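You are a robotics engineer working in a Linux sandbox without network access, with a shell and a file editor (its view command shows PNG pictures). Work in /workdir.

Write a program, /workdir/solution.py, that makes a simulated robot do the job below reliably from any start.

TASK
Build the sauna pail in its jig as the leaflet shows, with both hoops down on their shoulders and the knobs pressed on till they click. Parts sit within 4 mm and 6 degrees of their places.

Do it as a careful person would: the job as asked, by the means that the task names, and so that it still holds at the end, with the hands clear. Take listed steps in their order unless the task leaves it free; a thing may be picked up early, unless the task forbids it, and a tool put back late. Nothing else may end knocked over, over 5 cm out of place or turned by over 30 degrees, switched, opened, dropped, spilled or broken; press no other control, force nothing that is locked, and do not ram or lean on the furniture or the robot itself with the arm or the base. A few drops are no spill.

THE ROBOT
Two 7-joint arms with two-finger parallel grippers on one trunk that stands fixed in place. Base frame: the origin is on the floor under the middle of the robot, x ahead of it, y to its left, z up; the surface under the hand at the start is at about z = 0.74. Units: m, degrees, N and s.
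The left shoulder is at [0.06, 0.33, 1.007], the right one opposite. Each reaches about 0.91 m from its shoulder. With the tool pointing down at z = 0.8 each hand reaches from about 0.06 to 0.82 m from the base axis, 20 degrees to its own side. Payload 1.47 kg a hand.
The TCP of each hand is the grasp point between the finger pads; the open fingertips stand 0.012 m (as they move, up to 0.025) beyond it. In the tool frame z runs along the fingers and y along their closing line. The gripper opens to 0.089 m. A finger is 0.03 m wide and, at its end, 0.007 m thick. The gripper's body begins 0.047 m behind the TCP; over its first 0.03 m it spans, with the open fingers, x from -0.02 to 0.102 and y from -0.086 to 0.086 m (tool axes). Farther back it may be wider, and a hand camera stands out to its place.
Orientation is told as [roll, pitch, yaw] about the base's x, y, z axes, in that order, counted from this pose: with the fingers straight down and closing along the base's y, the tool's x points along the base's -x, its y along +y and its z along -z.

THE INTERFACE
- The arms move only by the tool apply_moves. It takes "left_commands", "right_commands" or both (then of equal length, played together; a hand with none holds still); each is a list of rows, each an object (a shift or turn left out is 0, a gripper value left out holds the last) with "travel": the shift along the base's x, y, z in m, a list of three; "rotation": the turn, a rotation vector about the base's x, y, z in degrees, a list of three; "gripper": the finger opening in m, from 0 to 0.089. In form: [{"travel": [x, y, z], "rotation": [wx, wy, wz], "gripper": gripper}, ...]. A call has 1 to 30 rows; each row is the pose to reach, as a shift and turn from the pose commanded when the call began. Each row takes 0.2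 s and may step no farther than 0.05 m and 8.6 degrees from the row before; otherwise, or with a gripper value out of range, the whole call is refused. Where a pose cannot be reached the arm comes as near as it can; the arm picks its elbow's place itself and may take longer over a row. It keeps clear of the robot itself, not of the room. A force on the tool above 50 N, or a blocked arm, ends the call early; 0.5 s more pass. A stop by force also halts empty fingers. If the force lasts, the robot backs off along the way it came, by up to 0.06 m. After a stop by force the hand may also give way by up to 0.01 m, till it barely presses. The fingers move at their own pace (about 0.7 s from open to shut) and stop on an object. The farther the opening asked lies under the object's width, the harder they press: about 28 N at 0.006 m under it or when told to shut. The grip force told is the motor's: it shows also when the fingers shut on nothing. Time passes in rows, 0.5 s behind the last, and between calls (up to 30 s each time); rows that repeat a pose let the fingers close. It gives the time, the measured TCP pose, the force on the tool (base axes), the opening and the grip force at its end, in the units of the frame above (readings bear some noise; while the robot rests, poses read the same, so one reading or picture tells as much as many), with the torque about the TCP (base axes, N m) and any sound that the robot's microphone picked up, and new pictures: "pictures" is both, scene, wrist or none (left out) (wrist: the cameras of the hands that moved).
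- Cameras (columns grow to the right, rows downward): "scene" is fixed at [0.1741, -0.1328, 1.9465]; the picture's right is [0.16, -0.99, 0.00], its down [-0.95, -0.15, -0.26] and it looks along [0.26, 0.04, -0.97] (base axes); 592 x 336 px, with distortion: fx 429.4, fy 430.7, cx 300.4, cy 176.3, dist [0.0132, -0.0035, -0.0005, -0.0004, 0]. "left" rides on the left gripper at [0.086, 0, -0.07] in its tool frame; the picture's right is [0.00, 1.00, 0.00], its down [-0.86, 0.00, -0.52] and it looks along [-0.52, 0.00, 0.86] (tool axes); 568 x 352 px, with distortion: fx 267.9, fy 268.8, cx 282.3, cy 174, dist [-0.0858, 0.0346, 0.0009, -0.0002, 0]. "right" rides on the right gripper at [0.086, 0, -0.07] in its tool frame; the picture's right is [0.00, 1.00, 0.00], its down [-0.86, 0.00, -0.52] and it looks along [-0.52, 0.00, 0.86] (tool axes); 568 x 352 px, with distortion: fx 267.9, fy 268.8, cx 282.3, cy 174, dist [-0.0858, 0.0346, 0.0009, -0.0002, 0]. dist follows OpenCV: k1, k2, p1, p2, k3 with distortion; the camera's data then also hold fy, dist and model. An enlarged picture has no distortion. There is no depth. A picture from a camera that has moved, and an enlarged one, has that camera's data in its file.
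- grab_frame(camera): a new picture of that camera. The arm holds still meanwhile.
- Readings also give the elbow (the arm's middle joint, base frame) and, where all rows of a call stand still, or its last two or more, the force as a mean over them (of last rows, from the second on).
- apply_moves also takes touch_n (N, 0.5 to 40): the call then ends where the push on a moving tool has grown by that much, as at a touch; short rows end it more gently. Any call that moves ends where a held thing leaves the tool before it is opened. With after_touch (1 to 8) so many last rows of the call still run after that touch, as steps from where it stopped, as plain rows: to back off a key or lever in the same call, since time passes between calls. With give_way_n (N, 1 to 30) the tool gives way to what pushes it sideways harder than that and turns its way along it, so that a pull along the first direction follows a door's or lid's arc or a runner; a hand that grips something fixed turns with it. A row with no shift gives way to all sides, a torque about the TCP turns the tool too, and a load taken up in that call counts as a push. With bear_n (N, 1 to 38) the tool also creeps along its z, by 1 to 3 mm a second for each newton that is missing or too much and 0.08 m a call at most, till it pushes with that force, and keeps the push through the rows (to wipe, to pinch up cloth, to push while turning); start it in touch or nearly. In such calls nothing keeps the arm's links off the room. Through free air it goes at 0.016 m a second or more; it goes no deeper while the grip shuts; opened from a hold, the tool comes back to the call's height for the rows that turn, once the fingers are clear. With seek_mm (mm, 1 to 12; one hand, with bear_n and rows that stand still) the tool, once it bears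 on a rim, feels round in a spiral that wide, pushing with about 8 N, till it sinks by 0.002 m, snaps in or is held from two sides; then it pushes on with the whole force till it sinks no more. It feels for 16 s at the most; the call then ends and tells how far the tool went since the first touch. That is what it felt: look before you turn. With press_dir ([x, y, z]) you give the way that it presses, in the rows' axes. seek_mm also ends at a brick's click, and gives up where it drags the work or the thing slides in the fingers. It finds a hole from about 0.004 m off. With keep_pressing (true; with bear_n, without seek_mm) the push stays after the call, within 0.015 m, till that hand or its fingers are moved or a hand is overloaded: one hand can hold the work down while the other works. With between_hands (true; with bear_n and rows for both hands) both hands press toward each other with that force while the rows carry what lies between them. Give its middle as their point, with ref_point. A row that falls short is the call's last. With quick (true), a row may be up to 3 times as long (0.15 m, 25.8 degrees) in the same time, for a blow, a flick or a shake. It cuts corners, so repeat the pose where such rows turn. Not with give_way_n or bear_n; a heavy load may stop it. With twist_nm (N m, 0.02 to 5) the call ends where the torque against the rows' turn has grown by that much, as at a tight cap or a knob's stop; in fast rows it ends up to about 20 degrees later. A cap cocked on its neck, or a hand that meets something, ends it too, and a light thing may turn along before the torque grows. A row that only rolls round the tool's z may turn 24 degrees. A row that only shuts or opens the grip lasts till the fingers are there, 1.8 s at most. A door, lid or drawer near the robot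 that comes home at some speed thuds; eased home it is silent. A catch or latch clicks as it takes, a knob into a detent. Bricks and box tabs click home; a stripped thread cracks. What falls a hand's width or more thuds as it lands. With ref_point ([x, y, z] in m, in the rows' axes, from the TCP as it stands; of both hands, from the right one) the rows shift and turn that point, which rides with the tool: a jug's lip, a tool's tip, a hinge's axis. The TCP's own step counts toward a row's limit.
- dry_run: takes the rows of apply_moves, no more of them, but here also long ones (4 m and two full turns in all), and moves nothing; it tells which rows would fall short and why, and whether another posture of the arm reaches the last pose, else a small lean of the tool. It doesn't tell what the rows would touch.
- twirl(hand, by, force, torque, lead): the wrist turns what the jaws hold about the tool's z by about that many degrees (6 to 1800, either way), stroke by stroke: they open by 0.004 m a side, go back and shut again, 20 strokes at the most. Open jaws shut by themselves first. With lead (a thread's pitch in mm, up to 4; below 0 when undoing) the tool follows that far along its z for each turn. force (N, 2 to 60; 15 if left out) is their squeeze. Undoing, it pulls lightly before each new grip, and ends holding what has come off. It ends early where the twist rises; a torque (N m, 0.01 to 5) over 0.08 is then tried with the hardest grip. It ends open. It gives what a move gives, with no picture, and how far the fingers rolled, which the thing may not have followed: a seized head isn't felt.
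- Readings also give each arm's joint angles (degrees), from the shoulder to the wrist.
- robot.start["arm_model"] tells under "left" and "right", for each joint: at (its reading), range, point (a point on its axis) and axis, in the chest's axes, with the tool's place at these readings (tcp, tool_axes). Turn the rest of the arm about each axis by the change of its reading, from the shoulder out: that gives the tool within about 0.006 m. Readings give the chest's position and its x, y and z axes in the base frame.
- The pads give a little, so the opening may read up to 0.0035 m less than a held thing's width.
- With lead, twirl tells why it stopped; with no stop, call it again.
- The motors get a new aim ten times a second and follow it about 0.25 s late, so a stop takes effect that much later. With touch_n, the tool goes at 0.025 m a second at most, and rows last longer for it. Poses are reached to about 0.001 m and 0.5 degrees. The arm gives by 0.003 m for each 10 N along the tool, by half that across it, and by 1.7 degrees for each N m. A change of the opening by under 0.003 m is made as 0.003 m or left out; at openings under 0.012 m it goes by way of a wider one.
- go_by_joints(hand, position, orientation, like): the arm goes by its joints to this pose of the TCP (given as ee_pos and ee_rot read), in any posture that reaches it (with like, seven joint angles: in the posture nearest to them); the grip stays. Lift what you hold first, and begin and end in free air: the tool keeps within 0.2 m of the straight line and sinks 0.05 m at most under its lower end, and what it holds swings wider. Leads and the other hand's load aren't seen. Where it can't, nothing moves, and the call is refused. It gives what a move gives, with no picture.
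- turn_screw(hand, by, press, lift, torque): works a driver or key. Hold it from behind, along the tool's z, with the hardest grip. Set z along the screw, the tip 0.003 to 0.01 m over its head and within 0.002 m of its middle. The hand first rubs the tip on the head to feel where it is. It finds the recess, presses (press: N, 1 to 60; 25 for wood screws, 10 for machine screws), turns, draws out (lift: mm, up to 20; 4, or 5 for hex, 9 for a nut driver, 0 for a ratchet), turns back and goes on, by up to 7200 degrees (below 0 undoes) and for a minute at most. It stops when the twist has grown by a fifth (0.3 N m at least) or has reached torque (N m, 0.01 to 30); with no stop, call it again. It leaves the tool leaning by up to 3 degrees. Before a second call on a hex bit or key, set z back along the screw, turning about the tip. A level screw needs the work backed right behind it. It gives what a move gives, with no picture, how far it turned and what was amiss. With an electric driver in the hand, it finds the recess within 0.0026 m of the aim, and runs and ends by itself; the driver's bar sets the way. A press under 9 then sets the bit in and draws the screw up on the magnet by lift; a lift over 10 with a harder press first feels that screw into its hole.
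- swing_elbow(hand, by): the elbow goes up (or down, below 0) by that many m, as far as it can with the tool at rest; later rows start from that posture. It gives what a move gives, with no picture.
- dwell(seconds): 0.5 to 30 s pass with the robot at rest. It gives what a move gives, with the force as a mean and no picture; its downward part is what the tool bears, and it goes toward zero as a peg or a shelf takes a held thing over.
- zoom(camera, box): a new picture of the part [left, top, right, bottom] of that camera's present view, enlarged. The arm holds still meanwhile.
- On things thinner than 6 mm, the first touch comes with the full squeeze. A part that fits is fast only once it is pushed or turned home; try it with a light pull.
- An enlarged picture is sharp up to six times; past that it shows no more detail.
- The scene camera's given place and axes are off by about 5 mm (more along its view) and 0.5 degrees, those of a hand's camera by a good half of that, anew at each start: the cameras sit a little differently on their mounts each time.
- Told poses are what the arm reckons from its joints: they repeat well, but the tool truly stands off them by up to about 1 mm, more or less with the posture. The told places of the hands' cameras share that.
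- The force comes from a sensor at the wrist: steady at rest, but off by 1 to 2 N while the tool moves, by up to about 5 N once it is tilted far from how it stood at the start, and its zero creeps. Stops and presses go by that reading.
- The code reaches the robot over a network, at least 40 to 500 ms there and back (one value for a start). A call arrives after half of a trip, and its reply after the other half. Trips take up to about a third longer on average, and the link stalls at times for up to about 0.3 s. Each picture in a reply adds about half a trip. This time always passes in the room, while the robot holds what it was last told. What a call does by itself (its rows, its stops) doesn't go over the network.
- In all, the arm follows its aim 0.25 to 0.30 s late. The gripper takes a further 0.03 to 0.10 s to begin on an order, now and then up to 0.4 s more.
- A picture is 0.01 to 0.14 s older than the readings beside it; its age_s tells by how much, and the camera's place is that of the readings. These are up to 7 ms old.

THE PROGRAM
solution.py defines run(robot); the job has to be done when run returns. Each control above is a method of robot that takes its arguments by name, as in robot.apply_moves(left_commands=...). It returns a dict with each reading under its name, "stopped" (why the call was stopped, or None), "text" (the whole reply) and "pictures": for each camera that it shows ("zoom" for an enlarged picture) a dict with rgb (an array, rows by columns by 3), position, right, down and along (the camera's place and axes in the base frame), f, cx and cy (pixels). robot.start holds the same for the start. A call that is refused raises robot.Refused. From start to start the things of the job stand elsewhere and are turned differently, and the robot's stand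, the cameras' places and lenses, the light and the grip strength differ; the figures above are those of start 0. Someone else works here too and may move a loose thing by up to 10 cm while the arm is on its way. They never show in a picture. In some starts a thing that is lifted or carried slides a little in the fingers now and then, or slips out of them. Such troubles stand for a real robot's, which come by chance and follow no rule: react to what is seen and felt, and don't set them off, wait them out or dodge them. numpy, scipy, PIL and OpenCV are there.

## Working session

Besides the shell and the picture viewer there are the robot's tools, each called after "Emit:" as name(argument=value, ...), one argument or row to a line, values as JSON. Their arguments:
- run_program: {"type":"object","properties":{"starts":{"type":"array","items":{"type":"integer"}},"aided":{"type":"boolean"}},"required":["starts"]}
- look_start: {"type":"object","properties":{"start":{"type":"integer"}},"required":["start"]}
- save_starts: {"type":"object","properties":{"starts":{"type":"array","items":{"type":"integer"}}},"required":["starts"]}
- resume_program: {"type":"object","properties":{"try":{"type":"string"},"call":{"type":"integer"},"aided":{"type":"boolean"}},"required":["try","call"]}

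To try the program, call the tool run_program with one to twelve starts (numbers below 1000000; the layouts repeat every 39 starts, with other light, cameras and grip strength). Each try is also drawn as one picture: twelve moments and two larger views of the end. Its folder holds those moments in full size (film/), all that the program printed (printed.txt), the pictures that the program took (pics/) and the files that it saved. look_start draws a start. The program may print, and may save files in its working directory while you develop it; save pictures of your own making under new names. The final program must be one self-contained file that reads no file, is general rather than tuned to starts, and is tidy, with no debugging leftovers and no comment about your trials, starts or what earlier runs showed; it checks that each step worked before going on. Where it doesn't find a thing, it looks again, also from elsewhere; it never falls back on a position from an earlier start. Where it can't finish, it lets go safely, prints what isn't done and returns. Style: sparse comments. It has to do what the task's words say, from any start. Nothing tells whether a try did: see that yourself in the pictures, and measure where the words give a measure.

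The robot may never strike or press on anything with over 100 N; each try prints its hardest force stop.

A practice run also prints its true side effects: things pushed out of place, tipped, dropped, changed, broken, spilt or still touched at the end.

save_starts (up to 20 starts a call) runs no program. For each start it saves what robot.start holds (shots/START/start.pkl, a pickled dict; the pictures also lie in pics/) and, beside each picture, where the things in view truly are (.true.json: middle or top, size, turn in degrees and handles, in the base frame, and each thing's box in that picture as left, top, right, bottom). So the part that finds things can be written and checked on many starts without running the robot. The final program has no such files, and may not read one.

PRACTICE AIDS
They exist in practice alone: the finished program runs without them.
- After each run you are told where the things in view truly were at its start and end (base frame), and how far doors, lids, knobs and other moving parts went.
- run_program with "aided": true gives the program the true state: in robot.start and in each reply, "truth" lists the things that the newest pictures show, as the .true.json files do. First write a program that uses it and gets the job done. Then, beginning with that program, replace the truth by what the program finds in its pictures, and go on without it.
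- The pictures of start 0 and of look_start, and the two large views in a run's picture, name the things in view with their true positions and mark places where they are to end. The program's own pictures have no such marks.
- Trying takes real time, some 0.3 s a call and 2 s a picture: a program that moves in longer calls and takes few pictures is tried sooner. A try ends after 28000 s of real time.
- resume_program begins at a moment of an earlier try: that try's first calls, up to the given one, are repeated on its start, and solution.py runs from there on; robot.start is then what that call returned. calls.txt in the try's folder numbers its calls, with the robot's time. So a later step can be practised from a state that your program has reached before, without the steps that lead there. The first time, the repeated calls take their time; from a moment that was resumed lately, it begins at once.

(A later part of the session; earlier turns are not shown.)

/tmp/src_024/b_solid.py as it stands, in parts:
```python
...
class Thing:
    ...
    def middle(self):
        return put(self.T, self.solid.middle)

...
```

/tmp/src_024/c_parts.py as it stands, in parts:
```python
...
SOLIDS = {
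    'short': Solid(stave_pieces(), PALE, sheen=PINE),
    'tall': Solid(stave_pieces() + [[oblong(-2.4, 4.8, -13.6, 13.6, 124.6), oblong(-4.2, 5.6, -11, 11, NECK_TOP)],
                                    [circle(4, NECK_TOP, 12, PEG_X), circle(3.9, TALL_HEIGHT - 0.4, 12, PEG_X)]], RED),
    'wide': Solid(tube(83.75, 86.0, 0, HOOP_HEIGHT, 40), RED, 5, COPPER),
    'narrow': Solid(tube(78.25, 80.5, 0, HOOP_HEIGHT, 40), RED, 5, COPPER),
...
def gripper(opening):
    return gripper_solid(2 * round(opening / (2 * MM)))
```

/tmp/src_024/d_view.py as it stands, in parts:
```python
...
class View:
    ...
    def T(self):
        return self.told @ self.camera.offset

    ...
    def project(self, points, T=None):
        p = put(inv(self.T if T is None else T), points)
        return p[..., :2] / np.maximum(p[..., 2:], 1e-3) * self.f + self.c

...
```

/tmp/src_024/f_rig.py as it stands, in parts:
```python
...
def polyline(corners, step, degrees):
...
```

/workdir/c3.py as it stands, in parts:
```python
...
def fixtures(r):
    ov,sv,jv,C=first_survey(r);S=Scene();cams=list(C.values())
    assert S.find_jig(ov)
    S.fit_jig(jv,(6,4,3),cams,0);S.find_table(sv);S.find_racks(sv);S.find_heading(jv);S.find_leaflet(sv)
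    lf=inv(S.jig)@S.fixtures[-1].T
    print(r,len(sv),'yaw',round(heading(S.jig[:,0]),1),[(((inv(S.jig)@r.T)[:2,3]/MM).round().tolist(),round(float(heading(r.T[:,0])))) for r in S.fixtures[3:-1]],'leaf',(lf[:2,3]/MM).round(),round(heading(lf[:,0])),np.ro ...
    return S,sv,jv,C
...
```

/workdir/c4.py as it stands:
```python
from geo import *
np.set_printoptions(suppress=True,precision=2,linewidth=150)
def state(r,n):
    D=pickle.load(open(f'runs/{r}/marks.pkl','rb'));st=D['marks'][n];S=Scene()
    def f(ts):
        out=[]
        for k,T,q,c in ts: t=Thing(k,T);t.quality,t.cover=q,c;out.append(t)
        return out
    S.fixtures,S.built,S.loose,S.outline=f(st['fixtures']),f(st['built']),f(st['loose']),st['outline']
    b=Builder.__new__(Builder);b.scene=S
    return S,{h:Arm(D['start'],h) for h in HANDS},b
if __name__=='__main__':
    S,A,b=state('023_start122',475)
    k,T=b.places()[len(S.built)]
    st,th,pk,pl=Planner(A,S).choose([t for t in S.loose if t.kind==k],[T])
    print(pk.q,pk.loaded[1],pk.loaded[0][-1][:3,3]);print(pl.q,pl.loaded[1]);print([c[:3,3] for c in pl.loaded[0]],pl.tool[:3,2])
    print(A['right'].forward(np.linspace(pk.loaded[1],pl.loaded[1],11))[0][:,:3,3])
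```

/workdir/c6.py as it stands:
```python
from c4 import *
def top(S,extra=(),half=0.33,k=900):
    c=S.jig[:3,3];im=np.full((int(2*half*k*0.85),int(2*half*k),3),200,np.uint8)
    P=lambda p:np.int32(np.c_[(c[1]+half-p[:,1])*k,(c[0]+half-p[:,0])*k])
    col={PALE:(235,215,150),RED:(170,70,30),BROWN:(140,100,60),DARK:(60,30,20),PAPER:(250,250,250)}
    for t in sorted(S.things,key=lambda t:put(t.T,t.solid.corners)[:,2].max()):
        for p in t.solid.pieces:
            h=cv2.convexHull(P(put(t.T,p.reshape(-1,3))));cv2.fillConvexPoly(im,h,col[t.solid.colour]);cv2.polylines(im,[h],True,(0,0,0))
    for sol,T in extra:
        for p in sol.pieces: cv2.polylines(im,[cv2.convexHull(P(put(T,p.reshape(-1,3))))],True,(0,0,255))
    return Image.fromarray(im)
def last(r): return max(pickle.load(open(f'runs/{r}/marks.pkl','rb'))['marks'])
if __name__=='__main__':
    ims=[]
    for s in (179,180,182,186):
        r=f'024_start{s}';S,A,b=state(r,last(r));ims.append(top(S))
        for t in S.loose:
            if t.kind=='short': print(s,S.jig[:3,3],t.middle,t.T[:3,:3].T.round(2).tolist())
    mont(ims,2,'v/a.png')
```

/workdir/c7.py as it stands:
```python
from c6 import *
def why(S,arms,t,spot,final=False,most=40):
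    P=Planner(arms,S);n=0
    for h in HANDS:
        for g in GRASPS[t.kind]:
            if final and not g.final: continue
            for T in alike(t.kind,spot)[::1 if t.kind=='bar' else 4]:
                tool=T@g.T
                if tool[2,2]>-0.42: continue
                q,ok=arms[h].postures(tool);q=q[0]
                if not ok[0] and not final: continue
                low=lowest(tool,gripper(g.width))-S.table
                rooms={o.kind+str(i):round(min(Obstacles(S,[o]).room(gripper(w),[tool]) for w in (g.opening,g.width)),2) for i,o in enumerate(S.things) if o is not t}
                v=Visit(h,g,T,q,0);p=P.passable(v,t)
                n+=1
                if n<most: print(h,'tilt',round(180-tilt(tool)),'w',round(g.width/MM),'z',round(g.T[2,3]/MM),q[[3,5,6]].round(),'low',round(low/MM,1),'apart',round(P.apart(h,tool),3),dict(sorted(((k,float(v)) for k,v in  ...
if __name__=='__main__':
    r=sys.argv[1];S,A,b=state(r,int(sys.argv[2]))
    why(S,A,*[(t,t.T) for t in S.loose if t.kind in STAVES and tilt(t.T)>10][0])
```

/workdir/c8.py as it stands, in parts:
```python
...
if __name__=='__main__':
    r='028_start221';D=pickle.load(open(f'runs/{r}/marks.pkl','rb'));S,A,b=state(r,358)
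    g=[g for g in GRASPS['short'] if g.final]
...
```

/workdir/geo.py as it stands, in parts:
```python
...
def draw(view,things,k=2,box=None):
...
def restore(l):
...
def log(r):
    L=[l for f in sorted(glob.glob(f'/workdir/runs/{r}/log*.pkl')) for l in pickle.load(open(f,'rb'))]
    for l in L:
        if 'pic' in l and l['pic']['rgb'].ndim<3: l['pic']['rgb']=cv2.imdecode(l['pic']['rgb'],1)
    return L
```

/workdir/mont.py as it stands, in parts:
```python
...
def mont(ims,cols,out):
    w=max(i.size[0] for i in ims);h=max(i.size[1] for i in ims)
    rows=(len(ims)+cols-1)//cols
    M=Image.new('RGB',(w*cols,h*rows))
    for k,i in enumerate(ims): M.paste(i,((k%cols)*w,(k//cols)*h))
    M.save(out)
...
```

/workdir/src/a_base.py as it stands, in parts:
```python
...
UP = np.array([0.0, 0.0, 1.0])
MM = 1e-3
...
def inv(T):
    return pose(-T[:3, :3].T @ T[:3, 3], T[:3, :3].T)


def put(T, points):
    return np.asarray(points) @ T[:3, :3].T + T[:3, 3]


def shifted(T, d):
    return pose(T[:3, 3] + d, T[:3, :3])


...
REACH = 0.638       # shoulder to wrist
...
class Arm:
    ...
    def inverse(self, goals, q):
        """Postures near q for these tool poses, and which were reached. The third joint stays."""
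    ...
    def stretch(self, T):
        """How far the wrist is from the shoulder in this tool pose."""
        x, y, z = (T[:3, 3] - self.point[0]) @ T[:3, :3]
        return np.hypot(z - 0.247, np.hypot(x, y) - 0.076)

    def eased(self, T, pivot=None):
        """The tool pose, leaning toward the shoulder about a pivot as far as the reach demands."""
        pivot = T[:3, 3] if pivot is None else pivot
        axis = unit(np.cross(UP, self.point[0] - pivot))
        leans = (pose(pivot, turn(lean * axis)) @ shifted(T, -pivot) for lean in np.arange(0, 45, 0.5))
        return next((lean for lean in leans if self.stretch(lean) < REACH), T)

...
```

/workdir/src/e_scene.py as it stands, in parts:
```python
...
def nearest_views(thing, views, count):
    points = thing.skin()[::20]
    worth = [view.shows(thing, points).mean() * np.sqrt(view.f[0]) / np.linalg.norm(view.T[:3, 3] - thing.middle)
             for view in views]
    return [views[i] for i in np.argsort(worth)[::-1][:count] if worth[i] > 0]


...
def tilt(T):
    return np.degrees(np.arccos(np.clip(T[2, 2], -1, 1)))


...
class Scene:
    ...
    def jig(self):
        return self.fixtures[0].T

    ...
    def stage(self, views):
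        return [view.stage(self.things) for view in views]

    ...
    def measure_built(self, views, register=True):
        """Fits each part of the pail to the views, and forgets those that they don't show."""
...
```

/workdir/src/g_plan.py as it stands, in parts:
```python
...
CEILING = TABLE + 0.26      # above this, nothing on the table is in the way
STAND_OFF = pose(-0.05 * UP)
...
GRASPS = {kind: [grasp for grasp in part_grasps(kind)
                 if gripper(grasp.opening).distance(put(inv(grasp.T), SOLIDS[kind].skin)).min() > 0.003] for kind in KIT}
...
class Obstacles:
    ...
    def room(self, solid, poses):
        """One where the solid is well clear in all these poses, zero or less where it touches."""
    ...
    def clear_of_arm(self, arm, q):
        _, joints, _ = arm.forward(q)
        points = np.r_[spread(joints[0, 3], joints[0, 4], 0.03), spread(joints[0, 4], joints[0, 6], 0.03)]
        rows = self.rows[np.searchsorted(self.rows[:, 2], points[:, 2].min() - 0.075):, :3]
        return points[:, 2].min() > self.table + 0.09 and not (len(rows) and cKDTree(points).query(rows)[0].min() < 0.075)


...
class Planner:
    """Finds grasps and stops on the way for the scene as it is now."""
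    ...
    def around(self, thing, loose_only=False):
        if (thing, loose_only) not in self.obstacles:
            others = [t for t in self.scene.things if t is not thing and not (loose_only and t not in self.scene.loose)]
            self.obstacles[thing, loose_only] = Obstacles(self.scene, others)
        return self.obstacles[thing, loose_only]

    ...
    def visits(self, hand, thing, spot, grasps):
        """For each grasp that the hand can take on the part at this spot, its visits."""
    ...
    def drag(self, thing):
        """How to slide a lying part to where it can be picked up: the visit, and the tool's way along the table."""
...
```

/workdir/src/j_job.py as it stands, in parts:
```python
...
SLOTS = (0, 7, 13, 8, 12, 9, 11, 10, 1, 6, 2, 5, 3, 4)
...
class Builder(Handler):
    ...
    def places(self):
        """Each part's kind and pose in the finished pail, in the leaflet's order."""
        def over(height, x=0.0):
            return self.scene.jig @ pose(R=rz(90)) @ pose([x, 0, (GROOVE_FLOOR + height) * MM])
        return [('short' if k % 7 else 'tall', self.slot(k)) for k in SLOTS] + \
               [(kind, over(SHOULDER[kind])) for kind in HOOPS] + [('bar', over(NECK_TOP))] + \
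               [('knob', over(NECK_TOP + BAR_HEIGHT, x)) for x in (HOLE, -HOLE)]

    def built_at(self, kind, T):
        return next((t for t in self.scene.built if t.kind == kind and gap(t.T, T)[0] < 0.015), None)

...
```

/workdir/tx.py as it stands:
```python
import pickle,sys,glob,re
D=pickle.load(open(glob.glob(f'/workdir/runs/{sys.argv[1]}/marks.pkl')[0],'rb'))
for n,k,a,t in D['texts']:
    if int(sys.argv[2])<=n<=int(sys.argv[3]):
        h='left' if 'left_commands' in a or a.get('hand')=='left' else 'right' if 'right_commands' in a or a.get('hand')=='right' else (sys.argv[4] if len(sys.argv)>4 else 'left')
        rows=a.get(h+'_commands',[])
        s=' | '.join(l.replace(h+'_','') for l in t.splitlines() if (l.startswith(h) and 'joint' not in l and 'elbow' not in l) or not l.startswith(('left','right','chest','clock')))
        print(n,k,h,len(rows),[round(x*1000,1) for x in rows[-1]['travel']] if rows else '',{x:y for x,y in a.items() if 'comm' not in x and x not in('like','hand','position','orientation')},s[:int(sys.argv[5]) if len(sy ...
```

```bash
cd /workdir && cut -c1-330 runs/028_start196/dev.txt | sed -n '1,30p'; cat runs/028_start196/printed.txt | cut -c1-500; echo; cut -c1-330 runs/028_start211/dev.txt | sed -n '1,40p'
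```

```text
@0 stock stock 0 built; missing [] [('short', [0.57, -0.048, 0.756], 90, 0.55, 2.74), ('tall', [0.5, -0.09, 0.783], 82, 0.59, 3.0)]
@85  tall stops 1 left [ 0.5   -0.09   0.783] tilt 82 tool 40 41 w 36 1.1 0.5 9.4 to [0.376 0.129 0.74 ]
  pick 0.73 3.03 [0.0009 0.6892]
  grip 0.0359 [-0.19 -0.18 -0.09] [0.0005 0.3739]
  held 0.63 0 [-0.3 -0.2 -0.5] [ 0.6 -0.1 -0.4]
  lower True [0.7 0.2 6.6]
@112  short stops 2 left [ 0.57  -0.048  0.756] tilt 90 tool 20 20 w 12 1.5 0.1 17.8 to [0.431 0.09  0.757]
  pick 0.55 2.92 [0.0017 1.1471]
  grip 0.0131 [-0.09 -0.01 -0.19] [0.0004 0.339 ]
  lower True [ 0.2 -5.4 -0.1]
@132  tall stops 0 left [0.38  0.129 0.839] tilt 0 tool 0 0 w 9 0.0 0.0 0.0 to [ 0.48  -0.062  0.75 ]
Looking again: a short stave is gone.
@135 stock missing ['short']
stock 0 built; missing ['short'] [('short', [0.478, 0.13, 0.756], 90, 0.59, 2.95), ('tall', [0.274, 0.141, 0.748], 88, 0.58, 2.21)]
@234  tall stops 0 left [ 0.429 -0.236  0.839] tilt 0 tool 0 0 w 9 0.0 0.0 0.0 to [ 0.48  -0.062  0.75 ]
  pick 0.71 3.03 [0.0009 1.8806]
  grip 0.0097 [ 0.08 -0.16 -0.18] [0.0007 0.2324]
  held 0.64 0 [ 0.1 -0.5 -0.1] [ 0.6 -0.   0.5]
  target 0.7 [-0.4  0.5 -0. ]
  lower False [-0.2 -0.6  0.1]
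  lower True [0.2 1.2 4.1]
  placed 0.58 [-0.1  1.   0. ] [-0.6 -0.3  0.4]
@266  tall stops 2 left [0.274 0.141 0.748] tilt 88 tool 2 2 w 36 0.0 0.0 15.1 to [0.501 0.508 0.74 ]
  pick 0.73 2.26 [0.0012 0.9769]
  grip 0.0355 [-0.12 -0.07 -0.02] [0.0006 0.2339]
  lower True [6.  0.2 0.6]
@285  tall stops 1 left [0.501 0.409 0.749] tilt 88 tool 46 41 w 36 0.6 0.5 8.1 to [0.376 0.129 0.74 ]
  pick 0.78 3.04 [0.0008 0.9961]
  grip 0.0352 [-0.28 -0.17 -0.04] [0.0006 0.0803]
  held 0.64 0 [-0.3 -0.3  0.5] [0.1 0.6 0.1]
[('a short stave is gone.', 1), ('no short stave is in sight.', 6)]
Not in place: short stave, wide hoop, narrow hoop, handle bar, knob, knob.
clock 2367.2 cpu 250 MB 582

@0 stock stock 0 built; missing [] [('short', [0.386, 0.026, 0.748], 88, 0.53, 2.2), ('short', [0.732, -0.105, 0.748], 88, 0.53, 2.94), ('short', [0.531, 0.496, 0.749], 88, 0.55, 2.92), ('tall', [0.765, -0.093, 0.743], 94, 0.46, 3.0), ('short', [0.366, 0.112, 0.748], 88, 0.47, 1.43)]
@85  short stops 1 right [0.386 0.026 0.748] tilt 88 tool 34 53 w 34 0.9 0.8 9.8 to [ 0.575 -0.444  0.74 ]
  pick 0.69 2.67 [0.0013 1.4046]
  grip 0.0337 [-0.29  0.2  -0.17] [0.0006 0.1255]
  held 0.56 0 [-1.7  0.1  1.7] [-0.1  0.  -0.2]
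  lower True [ 0.1 -0.4  4.9]
@108  @108  tall stops 0 left [0.428 0.245 0.839] tilt 0 tool 0 0 w 9 0.0 0.0 0.0 to [0.58  0.089 0.75 ]
  pick 0.75 2.41 [0.0012 0.9258]
  grip 0.0097 [ 0.07 -0.12 -0.16] [0.0004 0.1534]
  held 0.59 0 [-0.4  0.3  0.2] [-0.4  0.2 -0.5]
  target 0.59 [ 0.2 -0.7 -0. ]
  lower False [-0.1 -0.2  0.8]
  lower True [0.3 0.5 3.8]
  placed 0.65 [ 0.8  0.  -0.1] [ 0.3 -0.2  0.3]
@138  @138  @138  @138  narrow stops 1 right [ 0.707 -0.306  0.748] tilt 0 tool 0 0 w 4 0.0 0.0 5.0 to [ 0.619 -0.32   0.74 ]
  pick 0.46 2.63 [0.0003 0.0487]
  grip 0.004 [ 0.32  0.54 -0.27] [0.0003 0.3725]
  lower True [0.6 0.  6.2]
@158  @158  @158  @158  short stops 1 left [0.747 0.089 0.802] tilt 0 tool 10 10 w 12 0.0 0.0 5.5 to [ 0.454 -0.24   0.74 ]
  pick 0.59 2.23 [0.0006 1.0126]
  grip 0.0112 [ 0.35 -0.42 -0.42] [0.0001 0.3349]
  held 0.63 0 [-0.9  0.2  0.3] [ 0.1 -0.1  1. ]
  lower True [-0.3 -0.1  6.3]
@181  @181  @181  @181  short stops 1 right [ 0.645 -0.093  0.802] tilt 0 tool 2 3 w 12 0.0 0.0 5.0 to [ 0.614 -0.32   0.74 ]
  pick 0.66 2.93 [0.0007 0.6384]
  grip 0.0112 [ 0.09  0.4  -0.39] [0.0007 0.1571]
  held 0.43 6 [-1.7 -0.   9.2] [-0.1  0.4  0.7]
  lower True [ 1.2 -0.6  5.4]
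@206  @206  @206  Looking again: no way was found to bring a tall stave to the jig.
@206 stock stock 1 built; missing [] [('short', [0.366, 0.112, 0.748], 88, 0.48, 1.47), ('short', [0.732, -0.105, 0.748], 88, 0.53, 2.92), ('short', [0.531, 0.497, 0.749], 88, 0.54, 2.91), ('tall', [0.764, -0.093, 0.744], 94, 0.45, 2.99)]
@257  @257  @257  Looking again: no way was found to bring a tall stave to the jig.
@257 stock stock 1 built; missing [] [('short', [0.732, -0.105, 0.748], 88, 0.53, 2.96), ('short', [0.366, 0.112, 0.748], 88, 0.5, 1.48), ('short', [0.531, 0.497, 0.748], 88, 0.54, 2.89), ('tall', [0.765, -0.093, 0.744], 94, 0.44, 2.96)]
@306  @306  @306  Looking again: no way was found to bring a tall stave to the jig.
@306 stock stock 1 built; missing [] [('short', [0.732, -0.105, 0.748], 88, 0.54, 2.95), ('short', [0.366, 0.112, 0.749], 88, 0.48, 1.43), ('short', [0.531, 0.497, 0.749], 88, 0.55, 2.91), ('tall', [0.765, -0.093, 0.744], 94, 0.46, 3.01)]
@355  @355  @355  Looking again: no way was found to bring a tall stave to the jig.
@355 stock stock 1 built; missing [] [('short', [0.366, 0.112, 0.748], 88, 0.47, 1.48), ('short', [0.732, -0.105, 0.748], 88, 0.53, 2.92), ('short', [0.531, 0.497, 0.749], 88, 0.53, 2.89), ('tall', [0.764, -0.093, 0.744], 94, 0.45, 2.99)]
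@404  @404  @404  Looking again: no way was found to bring a tall stave to the jig.
@404 stock stock 1 built; missing [] [('short', [0.732, -0.105, 0.748], 88, 0.52, 2.96), ('short', [0.366, 0.112, 0.749], 88, 0.51, 1.47), ('short', [0.531, 0.497, 0.749], 88, 0.54, 2.9), ('tall', [0.765, -0.093, 0.744], 94, 0.45, 2.97)]
@453  @453  @453  Looking again: no way was found to bring a tall stave to the jig.
Not in place: tall stave, short stave, short stave, short stave, short stave, short stave, short stave, short stave, short stave, short stave, short stave, short stave, short stave, wide hoop, narrow hoop, handle bar, knob, knob.
```

```bash
cd /workdir && python tx.py 028_start196 104 135 left 170; cat > c9.py <<'E'
from c6 import *
r=sys.argv[1];L=[l for l in log(r) if 'pic' in l and int(sys.argv[2])<=l['n']<=int(sys.argv[3])]
print([l['n'] for l in L])
mont([Image.fromarray(l['pic']['rgb']) for l in L],3,'v/a.png')
E
python c9.py 028_start196 100 136
```

```text
104 apply_moves left 8 [0.2, 0.1, -229.5] {} ee_pos: [0.4031, 0.1287, 0.8377] | ee_rot: [0.0, -40.5, -180.0] | ft_force: [-0.5, -0.4, -0.2] | wrist_torque: [0.03, -0.07, -0.03] | grip_width: 0.0359 | finger_force: 2
105 dwell left 0  {'seconds': 0.5} ee_pos: [0.4026, 0.1287, 0.837] | ee_rot: [0.0, -40.6, -179.9] | ft_force: [-0.7, -0.3, -0.9] | mean force: [-0.7, -0.36, -0.87] | wrist_torque: [0.04, -0.03, -0.03] | gr
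106 zoom left 0  {'camera': 'left', 'box': [104, 123, 473, 352]} 1.46 times; it has an f, cx and cy of its own
107 apply_moves left 4 [-0.1, 0.4, -23.2] {} ee_pos: [0.4025, 0.1295, 0.8133] | ee_rot: [0.9, -40.5, 179.5] | ft_force: [-0.7, -0.2, -0.6] | wrist_torque: [0.02, -0.06, -0.01] | grip_width: 0.0359 | finger_force: 27
108 apply_moves left 1 [0.0, -0.4, 0.5] {} ee_pos: [0.4024, 0.1294, 0.8143] | ee_rot: [0.9, -40.6, 179.5] | ft_force: [-0.9, -0.3, -0.6] | wrist_torque: [0.03, -0.08, -0.02] | grip_width: 0.0359 | finger_force: 28
109 apply_moves left 10 [0.1, -0.3, -14.5] {'touch_n': 2.5} ee_pos: [0.4032, 0.1292, 0.8064] | ee_rot: [0.8, -40.7, 179.5] | ft_force: [-0.8, -0.2, 0.0] | wrist_torque: [0.03, -0.07, -0.03] | grip_width: 0.0359 | finger_force: 28.
110 apply_moves left 1 [0.0, 0.0, 0.0] {} ee_pos: [0.4032, 0.1292, 0.8064] | ee_rot: [0.8, -40.8, 179.5] | ft_force: [-0.8, -0.1, -0.3] | mean force: [-0.86, -0.19, -0.16] | wrist_torque: [0.0, -0.06, -0.01] | gr
111 apply_moves left 5 [32.7, 0.4, 37.8] {} ee_pos: [0.4352, 0.1294, 0.8441] | ee_rot: [0.8, -40.7, 179.5] | ft_force: [-0.8, 0.0, -0.2] | wrist_torque: [0.0, -0.06, 0.0] | grip_width: 0.0445 | finger_force: 0.0 | 
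112 apply_moves left 9 [0.0, -0.2, 183.2] {} ee_pos: [0.4353, 0.1296, 1.0275] | ee_rot: [0.5, -40.9, 179.7] | ft_force: [-1.0, -0.3, -0.4] | mean force: [-1.1, -0.29, 0.11] | wrist_torque: [0.03, -0.08, -0.03] | gri
113 go_by_joints left 0  {} ee_pos: [0.5379, 0.0129, 1.0284] | ee_rot: [-0.2, -20.2, -64.2] | ft_force: [0.1, 0.2, -0.6] | wrist_torque: [-0.06, 0.0, -0.01] | grip_width: 0.0445 | finger_force: 0.1
114 dwell left 0  {'seconds': 0.5} ee_pos: [0.5379, 0.0129, 1.0285] | ee_rot: [-0.2, -20.2, -64.3] | ft_force: [-0.1, 0.1, -0.6] | mean force: [-0.11, 0.04, -0.59] | wrist_torque: [-0.05, -0.03, 0.0] | gri
115 grab_frame left 0  {'camera': 'left'} taken
116 apply_moves left 7 [0.0, -0.3, -205.5] {} ee_pos: [0.538, 0.0123, 0.8232] | ee_rot: [0.4, -20.2, -64.5] | ft_force: [0.1, 0.3, -0.5] | wrist_torque: [-0.08, 0.01, -0.02] | grip_width: 0.0445 | finger_force: 0.0
117 dwell left 0  {'seconds': 0.5} ee_pos: [0.5378, 0.0124, 0.8234] | ee_rot: [0.4, -20.2, -64.5] | ft_force: [0.1, 0.0, -0.7] | mean force: [0.14, 0.13, -0.65] | wrist_torque: [-0.05, 0.01, -0.02] | grip_
118 grab_frame left 0  {'camera': 'left'} taken
119 apply_moves left 1 [-1.3, -0.5, 1.1] {} ee_pos: [0.5361, 0.0123, 0.8244] | ee_rot: [0.8, -19.9, -64.7] | ft_force: [0.0, 0.3, -0.6] | wrist_torque: [-0.08, -0.01, -0.01] | grip_width: 0.0256 | finger_force: 0.0
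120 apply_moves left 1 [0.4, -0.4, 0.1] {} ee_pos: [0.5374, 0.0116, 0.8246] | ee_rot: [1.3, -19.7, -64.8] | ft_force: [-0.1, 0.0, -0.5] | wrist_torque: [-0.04, -0.02, 0.0] | grip_width: 0.0256 | finger_force: 0.1
121 apply_moves left 10 [7.1, -14.6, -47.1] {'touch_n': 5} ee_pos: [0.544, -0.0037, 0.7773] | ee_rot: [1.3, -19.7, -64.9] | ft_force: [-0.2, 0.2, -0.6] | wrist_torque: [-0.07, -0.03, 0.0] | grip_width: 0.0256 | finger_force: 0.0
122 apply_moves left 1 [0.5, 0.7, 0.2] {} ee_pos: [0.5446, -0.0024, 0.778] | ee_rot: [1.3, -19.7, -64.8] | ft_force: [-0.2, 0.2, -0.6] | wrist_torque: [-0.06, -0.04, 0.01] | grip_width: 0.0256 | finger_force: 0.1
123 apply_moves left 1 [-0.1, -0.6, -0.5] {} ee_pos: [0.5443, -0.003, 0.7769] | ee_rot: [0.8, -20.0, -64.7] | ft_force: [0.0, 0.0, -0.5] | wrist_torque: [-0.04, -0.01, -0.01] | grip_width: 0.0256 | finger_force: 0.0
124 apply_moves left 1 [0.0, 0.0, 0.0] {} ee_pos: [0.5445, -0.0029, 0.7771] | ee_rot: [0.8, -19.9, -64.7] | ft_force: [0.1, -0.2, -0.3] | mean force: [-0.09, -0.01, -0.19] | wrist_torque: [-0.02, -0.02, 0.0] | gr
125 apply_moves left 6 [0.0, -0.1, 30.4] {} ee_pos: [0.545, -0.003, 0.8074] | ee_rot: [1.3, -19.6, -64.8] | ft_force: [0.1, 0.1, -0.8] | wrist_torque: [-0.04, 0.01, -0.02] | grip_width: 0.0131 | finger_force: 27.6
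126 apply_moves left 10 [0.4, 0.1, 231.7] {} ee_pos: [0.545, -0.0028, 1.0392] | ee_rot: [-0.2, -20.1, -64.2] | ft_force: [-0.4, -0.3, -0.8] | mean force: [-0.55, -0.11, -0.54] | wrist_torque: [0.02, -0.06, 0.02] | g
127 go_by_joints left 0  {} ee_pos: [0.5135, 0.1684, 1.0392] | ee_rot: [-0.2, -20.2, -133.2] | ft_force: [-0.4, -0.1, -0.9] | wrist_torque: [0.0, -0.04, 0.01] | grip_width: 0.0131 | finger_force: 27
128 apply_moves left 8 [-0.3, -0.2, -232.0] {} ee_pos: [0.5134, 0.1679, 0.807] | ee_rot: [0.2, -19.8, -133.4] | ft_force: [-0.3, 0.2, -0.4] | wrist_torque: [-0.03, -0.06, 0.02] | grip_width: 0.0131 | finger_force: 27.
129 apply_moves left 24 [-0.2, 0.3, -35.8] {'touch_n': 2.5} ee_pos: [0.5131, 0.1681, 0.777] | ee_rot: [0.2, -19.8, -133.4] | ft_force: [-0.3, 0.3, -0.2] | wrist_torque: [-0.04, -0.02, 0.01] | grip_width: 0.0131 | finger_force: 27.
130 apply_moves left 1 [0.0, 0.0, 0.0] {} ee_pos: [0.5123, 0.1684, 0.777] | ee_rot: [0.2, -19.8, -133.4] | ft_force: [-0.2, 0.0, -0.3] | mean force: [-0.17, 0.09, -0.32] | wrist_torque: [-0.03, -0.01, 0.01] | gri
131 apply_moves left 5 [11.5, 12.4, 47.0] {} ee_pos: [0.5238, 0.1813, 0.8243] | ee_rot: [0.1, -19.9, -133.4] | ft_force: [-0.6, 0.0, -0.4] | wrist_torque: [-0.02, -0.07, 0.01] | grip_width: 0.0192 | finger_force: 0.
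132 apply_moves left 9 [1.2, -0.7, 204.4] {} ee_pos: [0.5251, 0.1799, 1.0288] | ee_rot: [0.1, -19.9, -133.5] | ft_force: [-0.1, 0.1, -0.6] | mean force: [-0.4, 0.04, -0.15] | wrist_torque: [-0.05, 0.0, 0.01] | grip_
133 go_by_joints left 0  {} ee_pos: [0.374, 0.129, 1.0252] | ee_rot: [-0.1, 0.2, -90.1] | ft_force: [-0.2, 0.1, -0.4] | wrist_torque: [-0.02, -0.02, 0.0] | grip_width: 0.0192 | finger_force: 0.1
134 dwell left 0  {'seconds': 0.5} ee_pos: [0.3744, 0.1289, 1.0252] | ee_rot: [-0.2, 0.2, -90.1] | ft_force: [0.1, 0.1, -0.3] | mean force: [-0.04, 0.06, -0.3] | wrist_torque: [-0.04, 0.01, 0.01] | grip_wi
135 grab_frame left 0  {'camera': 'left'} taken
[106, 115, 118, 135]
```

View /workdir/v/a.png

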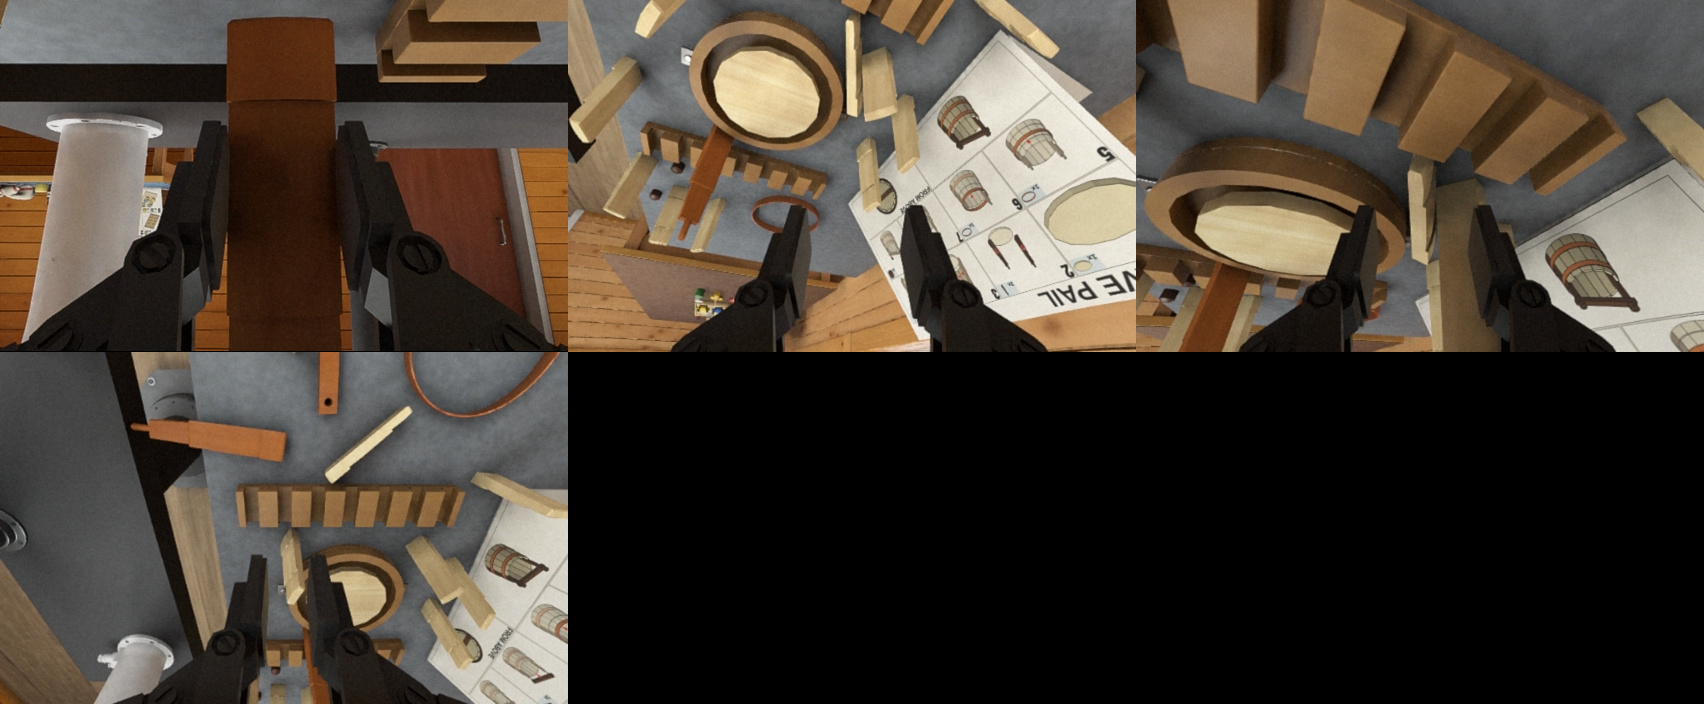

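```bash
cd /workdir && cat > c10.py <<'E'
from c6 import *
r='028_start211'
S,A,b=state(r,85);S2,_,_=state(r,257)
L=[l for l in log(r) if 'pic' in l and 206<l['n']<257]
best=sorted(L,key=lambda l:np.linalg.norm(np.array(l['pic']['position'])[:2]-[0.7,-0.09]))[:2]
mont([top(S,half=0.4,k=800),top(S2,half=0.4,k=800)]+[Image.fromarray(l['pic']['rgb']) for l in best],2,'v/a.png')
print(S.jig[:3,3],S.fixtures[-1].T[:3,3])
for t in S2.loose:
    if tilt(t.T)>20: print(t.kind,t.middle,t.T[:3,:3].T.round(2).tolist())
E
python c10.py
```

```text
[0.58 0.02 0.74] [0.79 0.13 0.74]
short [0.37 0.11 0.75] [[0.01, -0.03, 1.0], [0.96, 0.26, -0.0], [-0.26, 0.96, 0.03]]
short [ 0.73 -0.11  0.75] [[-0.04, 0.02, 1.0], [-0.92, -0.4, -0.03], [0.4, -0.92, 0.03]]
short [0.53 0.5  0.75] [[0.01, -0.04, 1.0], [0.79, -0.61, -0.04], [0.61, 0.79, 0.03]]
tall [ 0.76 -0.09  0.74] [[-0.03, 0.07, -1.0], [0.94, 0.33, -0.0], [0.33, -0.94, -0.07]]
```

View /workdir/v/a.png

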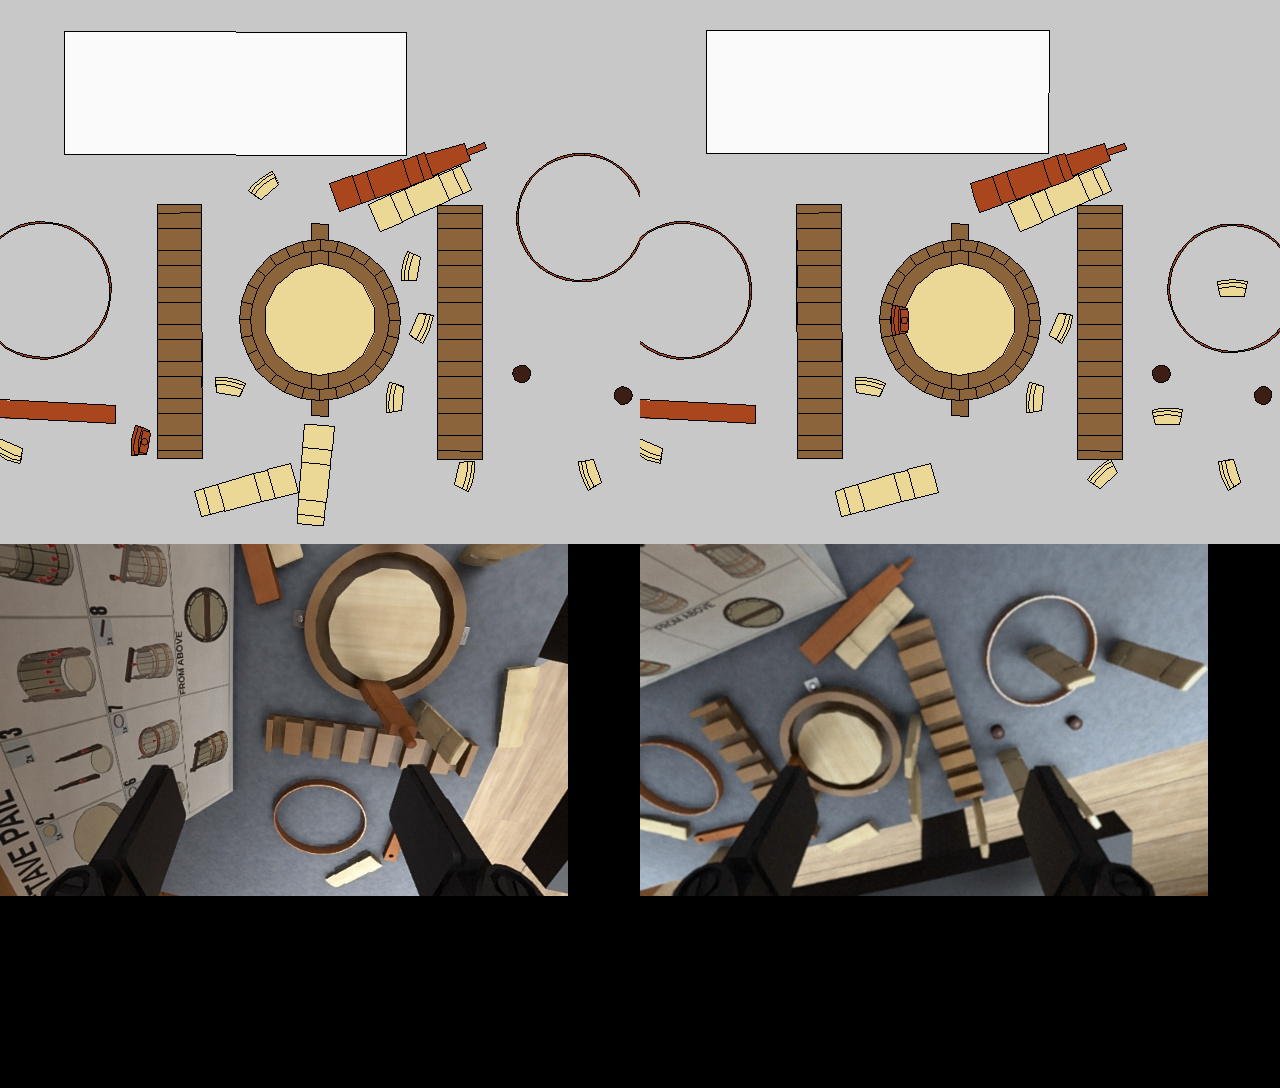

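```bash
cd /workdir && cat > c10.py <<'E'
from c7 import *
r='028_start211'
S,A,_=state(r,257)
for t in S.loose:
    if tilt(t.T)>20 and t.middle[0]>0.7:
        print(t.kind);why(S,A,t,t.T)
        t0=time.time();p=Planner(A,S).drag(t);print('drag',p and (p[1][-1]-p[1][0])[:3,3],time.time()-t0)
E
OMP_NUM_THREADS=1 python c10.py
```

```text
short
left tilt 42 w 36 z 57 [ 63.  28. -81.] low -0.5 apart 0.433 {'tall21': -1.06, 'rack4': -0.59, 'leaflet5': 0.9} False False False
left tilt 42 w 36 z 57 [63. 28. 99.] low -0.5 apart 0.433 {'rim1': -4.64, 'tall21': -1.06, 'rack4': -0.59} False False False
left tilt 42 w 34 z 89 [ 50.  30. -72.] low -0.4 apart 0.434 {'rack4': -2.08, 'tall21': -1.15, 'leaflet5': 0.99} False False False
left tilt 42 w 34 z 89 [ 50.  30. 108.] low -0.4 apart 0.434 {'rack4': -2.08, 'rim1': -1.54, 'tall21': -1.15} False False False
left tilt 22 w 36 z 42 [ 48.  45. -47.] low -0.7 apart 0.433 {'tall21': -1.13} False False False
left tilt 42 w 36 z 34 [ 70.  27. -88.] low -0.6 apart 0.433 {'tall21': -1.13} False False False
left tilt 22 w 36 z 42 [ 48.  46. 133.] low -0.7 apart 0.433 {'tall21': -1.13} False False False
left tilt 42 w 36 z 34 [70. 27. 92.] low -0.6 apart 0.433 {'rim1': -4.37, 'floor2': -1.39, 'tall21': -1.13} False False False
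left tilt 22 w 38 z 11 [ 63.  39. -52.] low -0.8 apart 0.432 {'tall21': -1.16} False False False
left tilt 42 w 38 z 3 [ 78.  26. -95.] low -0.7 apart 0.433 {'tall21': -1.15} False False False
left tilt 22 w 38 z 11 [ 63.  39. 128.] low -0.8 apart 0.432 {'tall21': -1.16} False False False
left tilt 42 w 38 z 3 [78. 26. 85.] low -0.7 apart 0.433 {'rim1': -4.66, 'tall21': -1.15, 'floor2': -1.12} False False False
right tilt 18 w 36 z 78 [41. 72. 71.] low 0.3 apart 0.503 {'rack4': -2.02, 'tall21': -1.15, 'leaflet5': 0.81} False False False
right tilt 3 w 36 z 72 [54. 62. 86.] low -0.6 apart 0.5 {'rack4': -1.85, 'tall21': -1.15, 'leaflet5': 0.81} False False False
right tilt 22 w 36 z 66 [ 54.  63. 103.] low -0.5 apart 0.474 {'tall21': -1.15, 'rack4': -1.02, 'leaflet5': 0.81} False False False
right tilt 42 w 36 z 57 [ 45.  75. 114.] low -0.5 apart 0.408 {'tall21': -1.06, 'rack4': -0.59, 'leaflet5': 0.9} False False False
right tilt 18 w 36 z 78 [  42.   72. -109.] low 0.3 apart 0.503 {'rack4': -2.02, 'tall21': -1.15, 'leaflet5': 0.81} False False False
right tilt 3 w 36 z 72 [ 54.  62. -94.] low -0.6 apart 0.5 {'rack4': -1.85, 'tall21': -1.15, 'leaflet5': 0.81} False False False
right tilt 22 w 36 z 66 [ 54.  63. -77.] low -0.5 apart 0.474 {'tall21': -1.15, 'rack4': -1.02, 'leaflet5': 0.81} False False False
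right tilt 42 w 36 z 57 [ 45.  75. -66.] low -0.5 apart 0.408 {'rim1': -4.64, 'tall21': -1.06, 'rack4': -0.59} False False False
right tilt 18 w 34 z 113 [26. 80. 71.] low 0.5 apart 0.508 {'rack4': -1.92, 'tall21': -1.16} False False False
right tilt 3 w 34 z 106 [51. 63. 83.] low -0.5 apart 0.504 {'rack4': -1.96, 'tall21': -1.16} False False False
right tilt 22 w 34 z 99 [ 55.  62. 100.] low -0.4 apart 0.501 {'rack4': -2.16, 'tall21': -1.02} False False False
right tilt 42 w 34 z 89 [ 48.  72. 114.] low -0.4 apart 0.431 {'rack4': -2.08, 'tall21': -1.15, 'leaflet5': 0.99} False False False
right tilt 18 w 34 z 113 [  27.   80. -109.] low 0.5 apart 0.508 {'rack4': -1.92, 'tall21': -1.16} False False False
right tilt 3 w 34 z 106 [ 51.  63. -97.] low -0.5 apart 0.504 {'rack4': -1.96, 'tall21': -1.16} False False False
right tilt 22 w 34 z 99 [ 55.  62. -80.] low -0.4 apart 0.501 {'rack4': -2.16, 'tall21': -1.02} False False False
right tilt 42 w 34 z 89 [ 48.  72. -66.] low -0.4 apart 0.431 {'rack4': -2.08, 'rim1': -1.54, 'tall21': -1.15} False False False
right tilt 18 w 36 z 54 [46. 69. 73.] low 0.2 apart 0.5 {'tall21': -1.13, 'leaflet5': 0.81} False False False
right tilt 3 w 36 z 48 [55. 61. 88.] low -0.8 apart 0.498 {'tall21': -1.13, 'leaflet5': 0.81} False False False
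right tilt 22 w 36 z 42 [ 54.  65. 104.] low -0.7 apart 0.456 {'tall21': -1.13} False False False
right tilt 42 w 36 z 34 [ 41.  77. 115.] low -0.6 apart 0.391 {'tall21': -1.13} False False False
right tilt 18 w 36 z 54 [  46.   69. -107.] low 0.2 apart 0.5 {'tall21': -1.13, 'leaflet5': 0.81} False False False
right tilt 3 w 36 z 48 [ 55.  61. -92.] low -0.8 apart 0.496 {'tall21': -1.13, 'leaflet5': 0.81} False False False
right tilt 22 w 36 z 42 [ 54.  65. -76.] low -0.7 apart 0.456 {'tall21': -1.13} False False False
right tilt 42 w 36 z 34 [ 41.  77. -65.] low -0.6 apart 0.391 {'rim1': -4.37, 'floor2': -1.39, 'tall21': -1.13} False False False
right tilt 34 w 38 z 27 [35. 79. 67.] low -0.1 apart 0.499 {'tall21': -1.16, 'leaflet5': 0.54} False False False
right tilt 18 w 38 z 21 [50. 67. 74.] low -0.0 apart 0.498 {'tall21': -1.16} False False False
right tilt 3 w 38 z 16 [56. 61. 90.] low -0.9 apart 0.498 {'tall21': -1.43} False False False
drag [-0.03  0.03  0.  ] 1.5185275077819824
tall
left tilt 36 w 36 z 50 [ 56.  40. 104.] low 0.3 apart 0.476 {'short18': -1.14, 'leaflet5': 0.22} False False False
left tilt 36 w 36 z 50 [ 56.  40. -76.] low 0.3 apart 0.476 {'short18': -1.14, 'leaflet5': 0.22} False False False
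left tilt 36 w 34 z 84 [ 38.  45. 113.] low 1.6 apart 0.473 {'short18': -1.09, 'leaflet5': -0.06} False False False
left tilt 36 w 34 z 84 [ 38.  45. -67.] low 1.6 apart 0.473 {'short18': -1.09, 'leaflet5': -0.06} False False False
left tilt 36 w 36 z 26 [64. 38. 99.] low 0.5 apart 0.479 {'short18': -1.16, 'leaflet5': 0.49} False False False
left tilt 36 w 36 z 26 [ 64.  38. -81.] low 0.5 apart 0.479 {'short18': -1.16, 'leaflet5': 0.49} False False False
left tilt 16 w 38 z 7 [ 48.  55. 125.] low -0.2 apart 0.478 {'leaflet5': 0.56} False False False
left tilt 36 w 38 z -6 [72. 37. 93.] low -0.1 apart 0.469 {'leaflet5': 0.8} False False False
left tilt 16 w 38 z 7 [ 48.  55. -55.] low -0.2 apart 0.478 {'leaflet5': 0.56} False False False
left tilt 36 w 38 z -6 [ 72.  37. -87.] low -0.1 apart 0.469 {'leaflet5': 0.8} False False False
drag None 4.9594504833221436
```

```bash
cd /workdir && cat > c10.py <<'E'
from c7 import *
r='028_start211'
S,A,_=state(r,257)
t=[t for t in S.loose if t.kind=='tall'][0]
P=Planner(A,S)
for g,vs in P.visits('left',t,t.T,GRASPS['tall']).items():
    for v in vs:
        arm=A['left'];hand=gripper(g.opening);tool=v.tool
        corners=[tool, arm.eased(tool @ STAND_OFF)];T=corners[-1];outline=hand.corners
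        points = put(T, outline)
        pivot, gate, rise = points[points[:, 2] < points[:, 2].min() + 0.005].mean(0), T, 0.0
        for _ in range(2):
            rise += max(CEILING - put(gate, outline)[:, 2].min(), 0)
            gate = arm.eased(shifted(T, rise * UP), pivot + rise * UP)
        top = next((top for top in (shifted(T, h * UP) for h in np.linspace(rise, 0, 27)) if arm.stretch(top) < REACH), T)
        way = corners + [top, gate]
        postures, ok = arm.inverse(np.array(way), v.q)
        print(round(180-tilt(tool)),ok,postures.round(),P.around(t).clear_of_arm(arm,v.q),P.around(t).room(hand,polyline(way,0.012,9)))
print(arm.range)
E
OMP_NUM_THREADS=1 python c10.py
```

```text
16 [ True  True  True  True] [[ 23.  68.   0.  48.  15.  55. 125.]
 [ 23.  60.   0.  54.  14.  57. 125.]
 [ 22.  57.   0.  44.  13.  70. 128.]
 [ 22.  47.   0.  44.  13.  72. 128.]] False 0.5565652372993534
36 [ True  True  True  True] [[ 21.  57.   0.  72.  49.  37.  93.]
 [ 19.  49.   0.  79.  48.  39.  92.]
 [ 17.  35.   0.  68.  34.  59. 112.]
 [ 17.  35.   0.  68.  34.  59. 112.]] False 0.8047284557138493
16 [ True  True  True  True] [[ 23.  68.   0.  48.  15.  55. -55.]
 [ 23.  60.   0.  54.  14.  57. -55.]
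 [ 22.  57.   0.  44.  13.  70. -52.]
 [ 22.  47.   0.  44.  13.  72. -52.]] False 0.5565652372993534
36 [ True  True  True  True] [[ 21.  57.   0.  72.  49.  37. -87.]
 [ 19.  49.   0.  79.  48.  39. -88.]
 [ 17.  35.   0.  68.  34.  59. -68.]
 [ 17.  35.   0.  68.  34.  59. -68.]] False 0.8047284557138493
[[-175.  175.]
 [-116.  118.]
 [-175.  175.]
 [  -3.  181.]
 [-175.  175.]
 [ -95.  178.]
 [-175.  175.]]
```

```bash
cd /workdir && cp -r src v/src_028 && cat > t15.py <<'E'
from c4 import *
def views_of(r,a,b):
    L=[l for l in log(r) if 'pic' in l and a<l['n']<=b];S,_,_=restore(L[0])
    return S,[restore(l)[1] for l in L],L
def show(S):
    b=Builder.__new__(Builder);b.scene=S;o=[]
    for (k,T),n in zip(b.places(),SLOTS):
        t=b.built_at(k,T)
        top=np.array([0,0,0.125])
        if t: o.append(f'{n}:q{t.quality:.2f} {((put(inv(T)@t.T,top)-top)/MM).round(1)}')
    print(' '.join(o))
def true(S,tr):
    b=Builder.__new__(Builder);b.scene=S;o=[]
    for (k,T),n in zip(b.places(),SLOTS):
        for t in tr:
            if 'stave' in t['name'] and 'centre' in t:
                d=(put(inv(T),t['centre'])-SOLIDS[k].middle)/MM
                if np.linalg.norm(d)<15: o.append(f'{n}:{d.round(0)}')
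    print('truth',' '.join(o))
if __name__=='__main__':
    for a,bb in ((449,500),(503,552),(556,605)):
        S,V,L=views_of('028_start221',a,bb)
        b=Builder.__new__(Builder);b.scene=S
        for k,T in b.places():
            if b.built_at(k,T): b.built_at(k,T).T=T
        t0=time.time();S.measure_built(V,False);show(S);print(time.time()-t0)
    true(S,log('028_start221')[-1]['truth'])
    near=nearest_views(S.built[2],S.stage(V),4)
    ims=[]
    for v in near:
        u=v.project(S.jig[:3,3]+[0,0,0.08])*3
        ims.append(draw(v,S.things,3).crop((u[0]-330,u[1]-300,u[0]+330,u[1]+300)))
    mont(ims,2,'v/a.png')
E
OMP_NUM_THREADS=1 python t15.py
```

```text
0:q0.35 [-7.2 -0.6 -1.1] 7:q0.42 [-0.2  0.9 -0.3] 13:q0.13 [1.2 2.4 0. ] 8:q0.40 [ 0.3  0.4 -0.2] 12:q0.09 [ 0.9 -0.2 -0.1] 9:q0.21 [ 0.5 -0.7 -0.2] 11:q0.25 [ 1.  -0.2 -0.3] 10:q0.23 [ 0.1 -0.2 -0.4] 1:q0.40 [ 0.4  0.7 -0.2] 6:q0.39 [ 1.   1.1 -0.1]
2.6807892322540283
0:q0.12 [-5.1  0.2 -0.6] 7:q0.39 [ 0.5  1.1 -0.4] 13:q0.09 [-0.7  3.5  0.1] 8:q0.33 [ 0.8  0.8 -0.4] 12:q0.13 [ 1.8 -1.7 -0.3] 9:q0.26 [ 0.4 -1.7 -0.3] 11:q0.30 [ 0.7  0.6 -0.5] 10:q0.23 [-0.3 -1.3 -0.3] 1:q0.36 [ 0.4  0.5 -0.8] 6:q0.30 [ 1.2  1.3 -0.5]
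2.4070940017700195
0:q0.24 [-5.5 -0.   0. ] 7:q0.41 [ 0.1  0.6 -0.2] 13:q0.12 [-0.6  1.6 -0.2] 8:q0.35 [ 0.5 -0.2  0.2] 12:q0.17 [ 1.3 -0.8 -0.1] 9:q0.28 [ 0.4 -1.7 -0.1] 11:q0.28 [ 0.7  0.3 -0.7] 10:q0.24 [ 0.  -0.8 -0.5] 1:q0.41 [ 0.8  0.6 -0.3] 6:q0.38 [1.1 1.1 0.6]
2.3692734241485596
truth 0:[-6. -0.  1.] 7:[ 0.  2. -1.] 13:[14.  2.  1.] 8:[1. 1. 0.] 12:[13. -1.  1.] 9:[ 1.  1. -1.] 11:[ 1.  1. -0.] 10:[1. 1. 0.] 1:[1. 0. 1.] 6:[1. 2. 0.]
```

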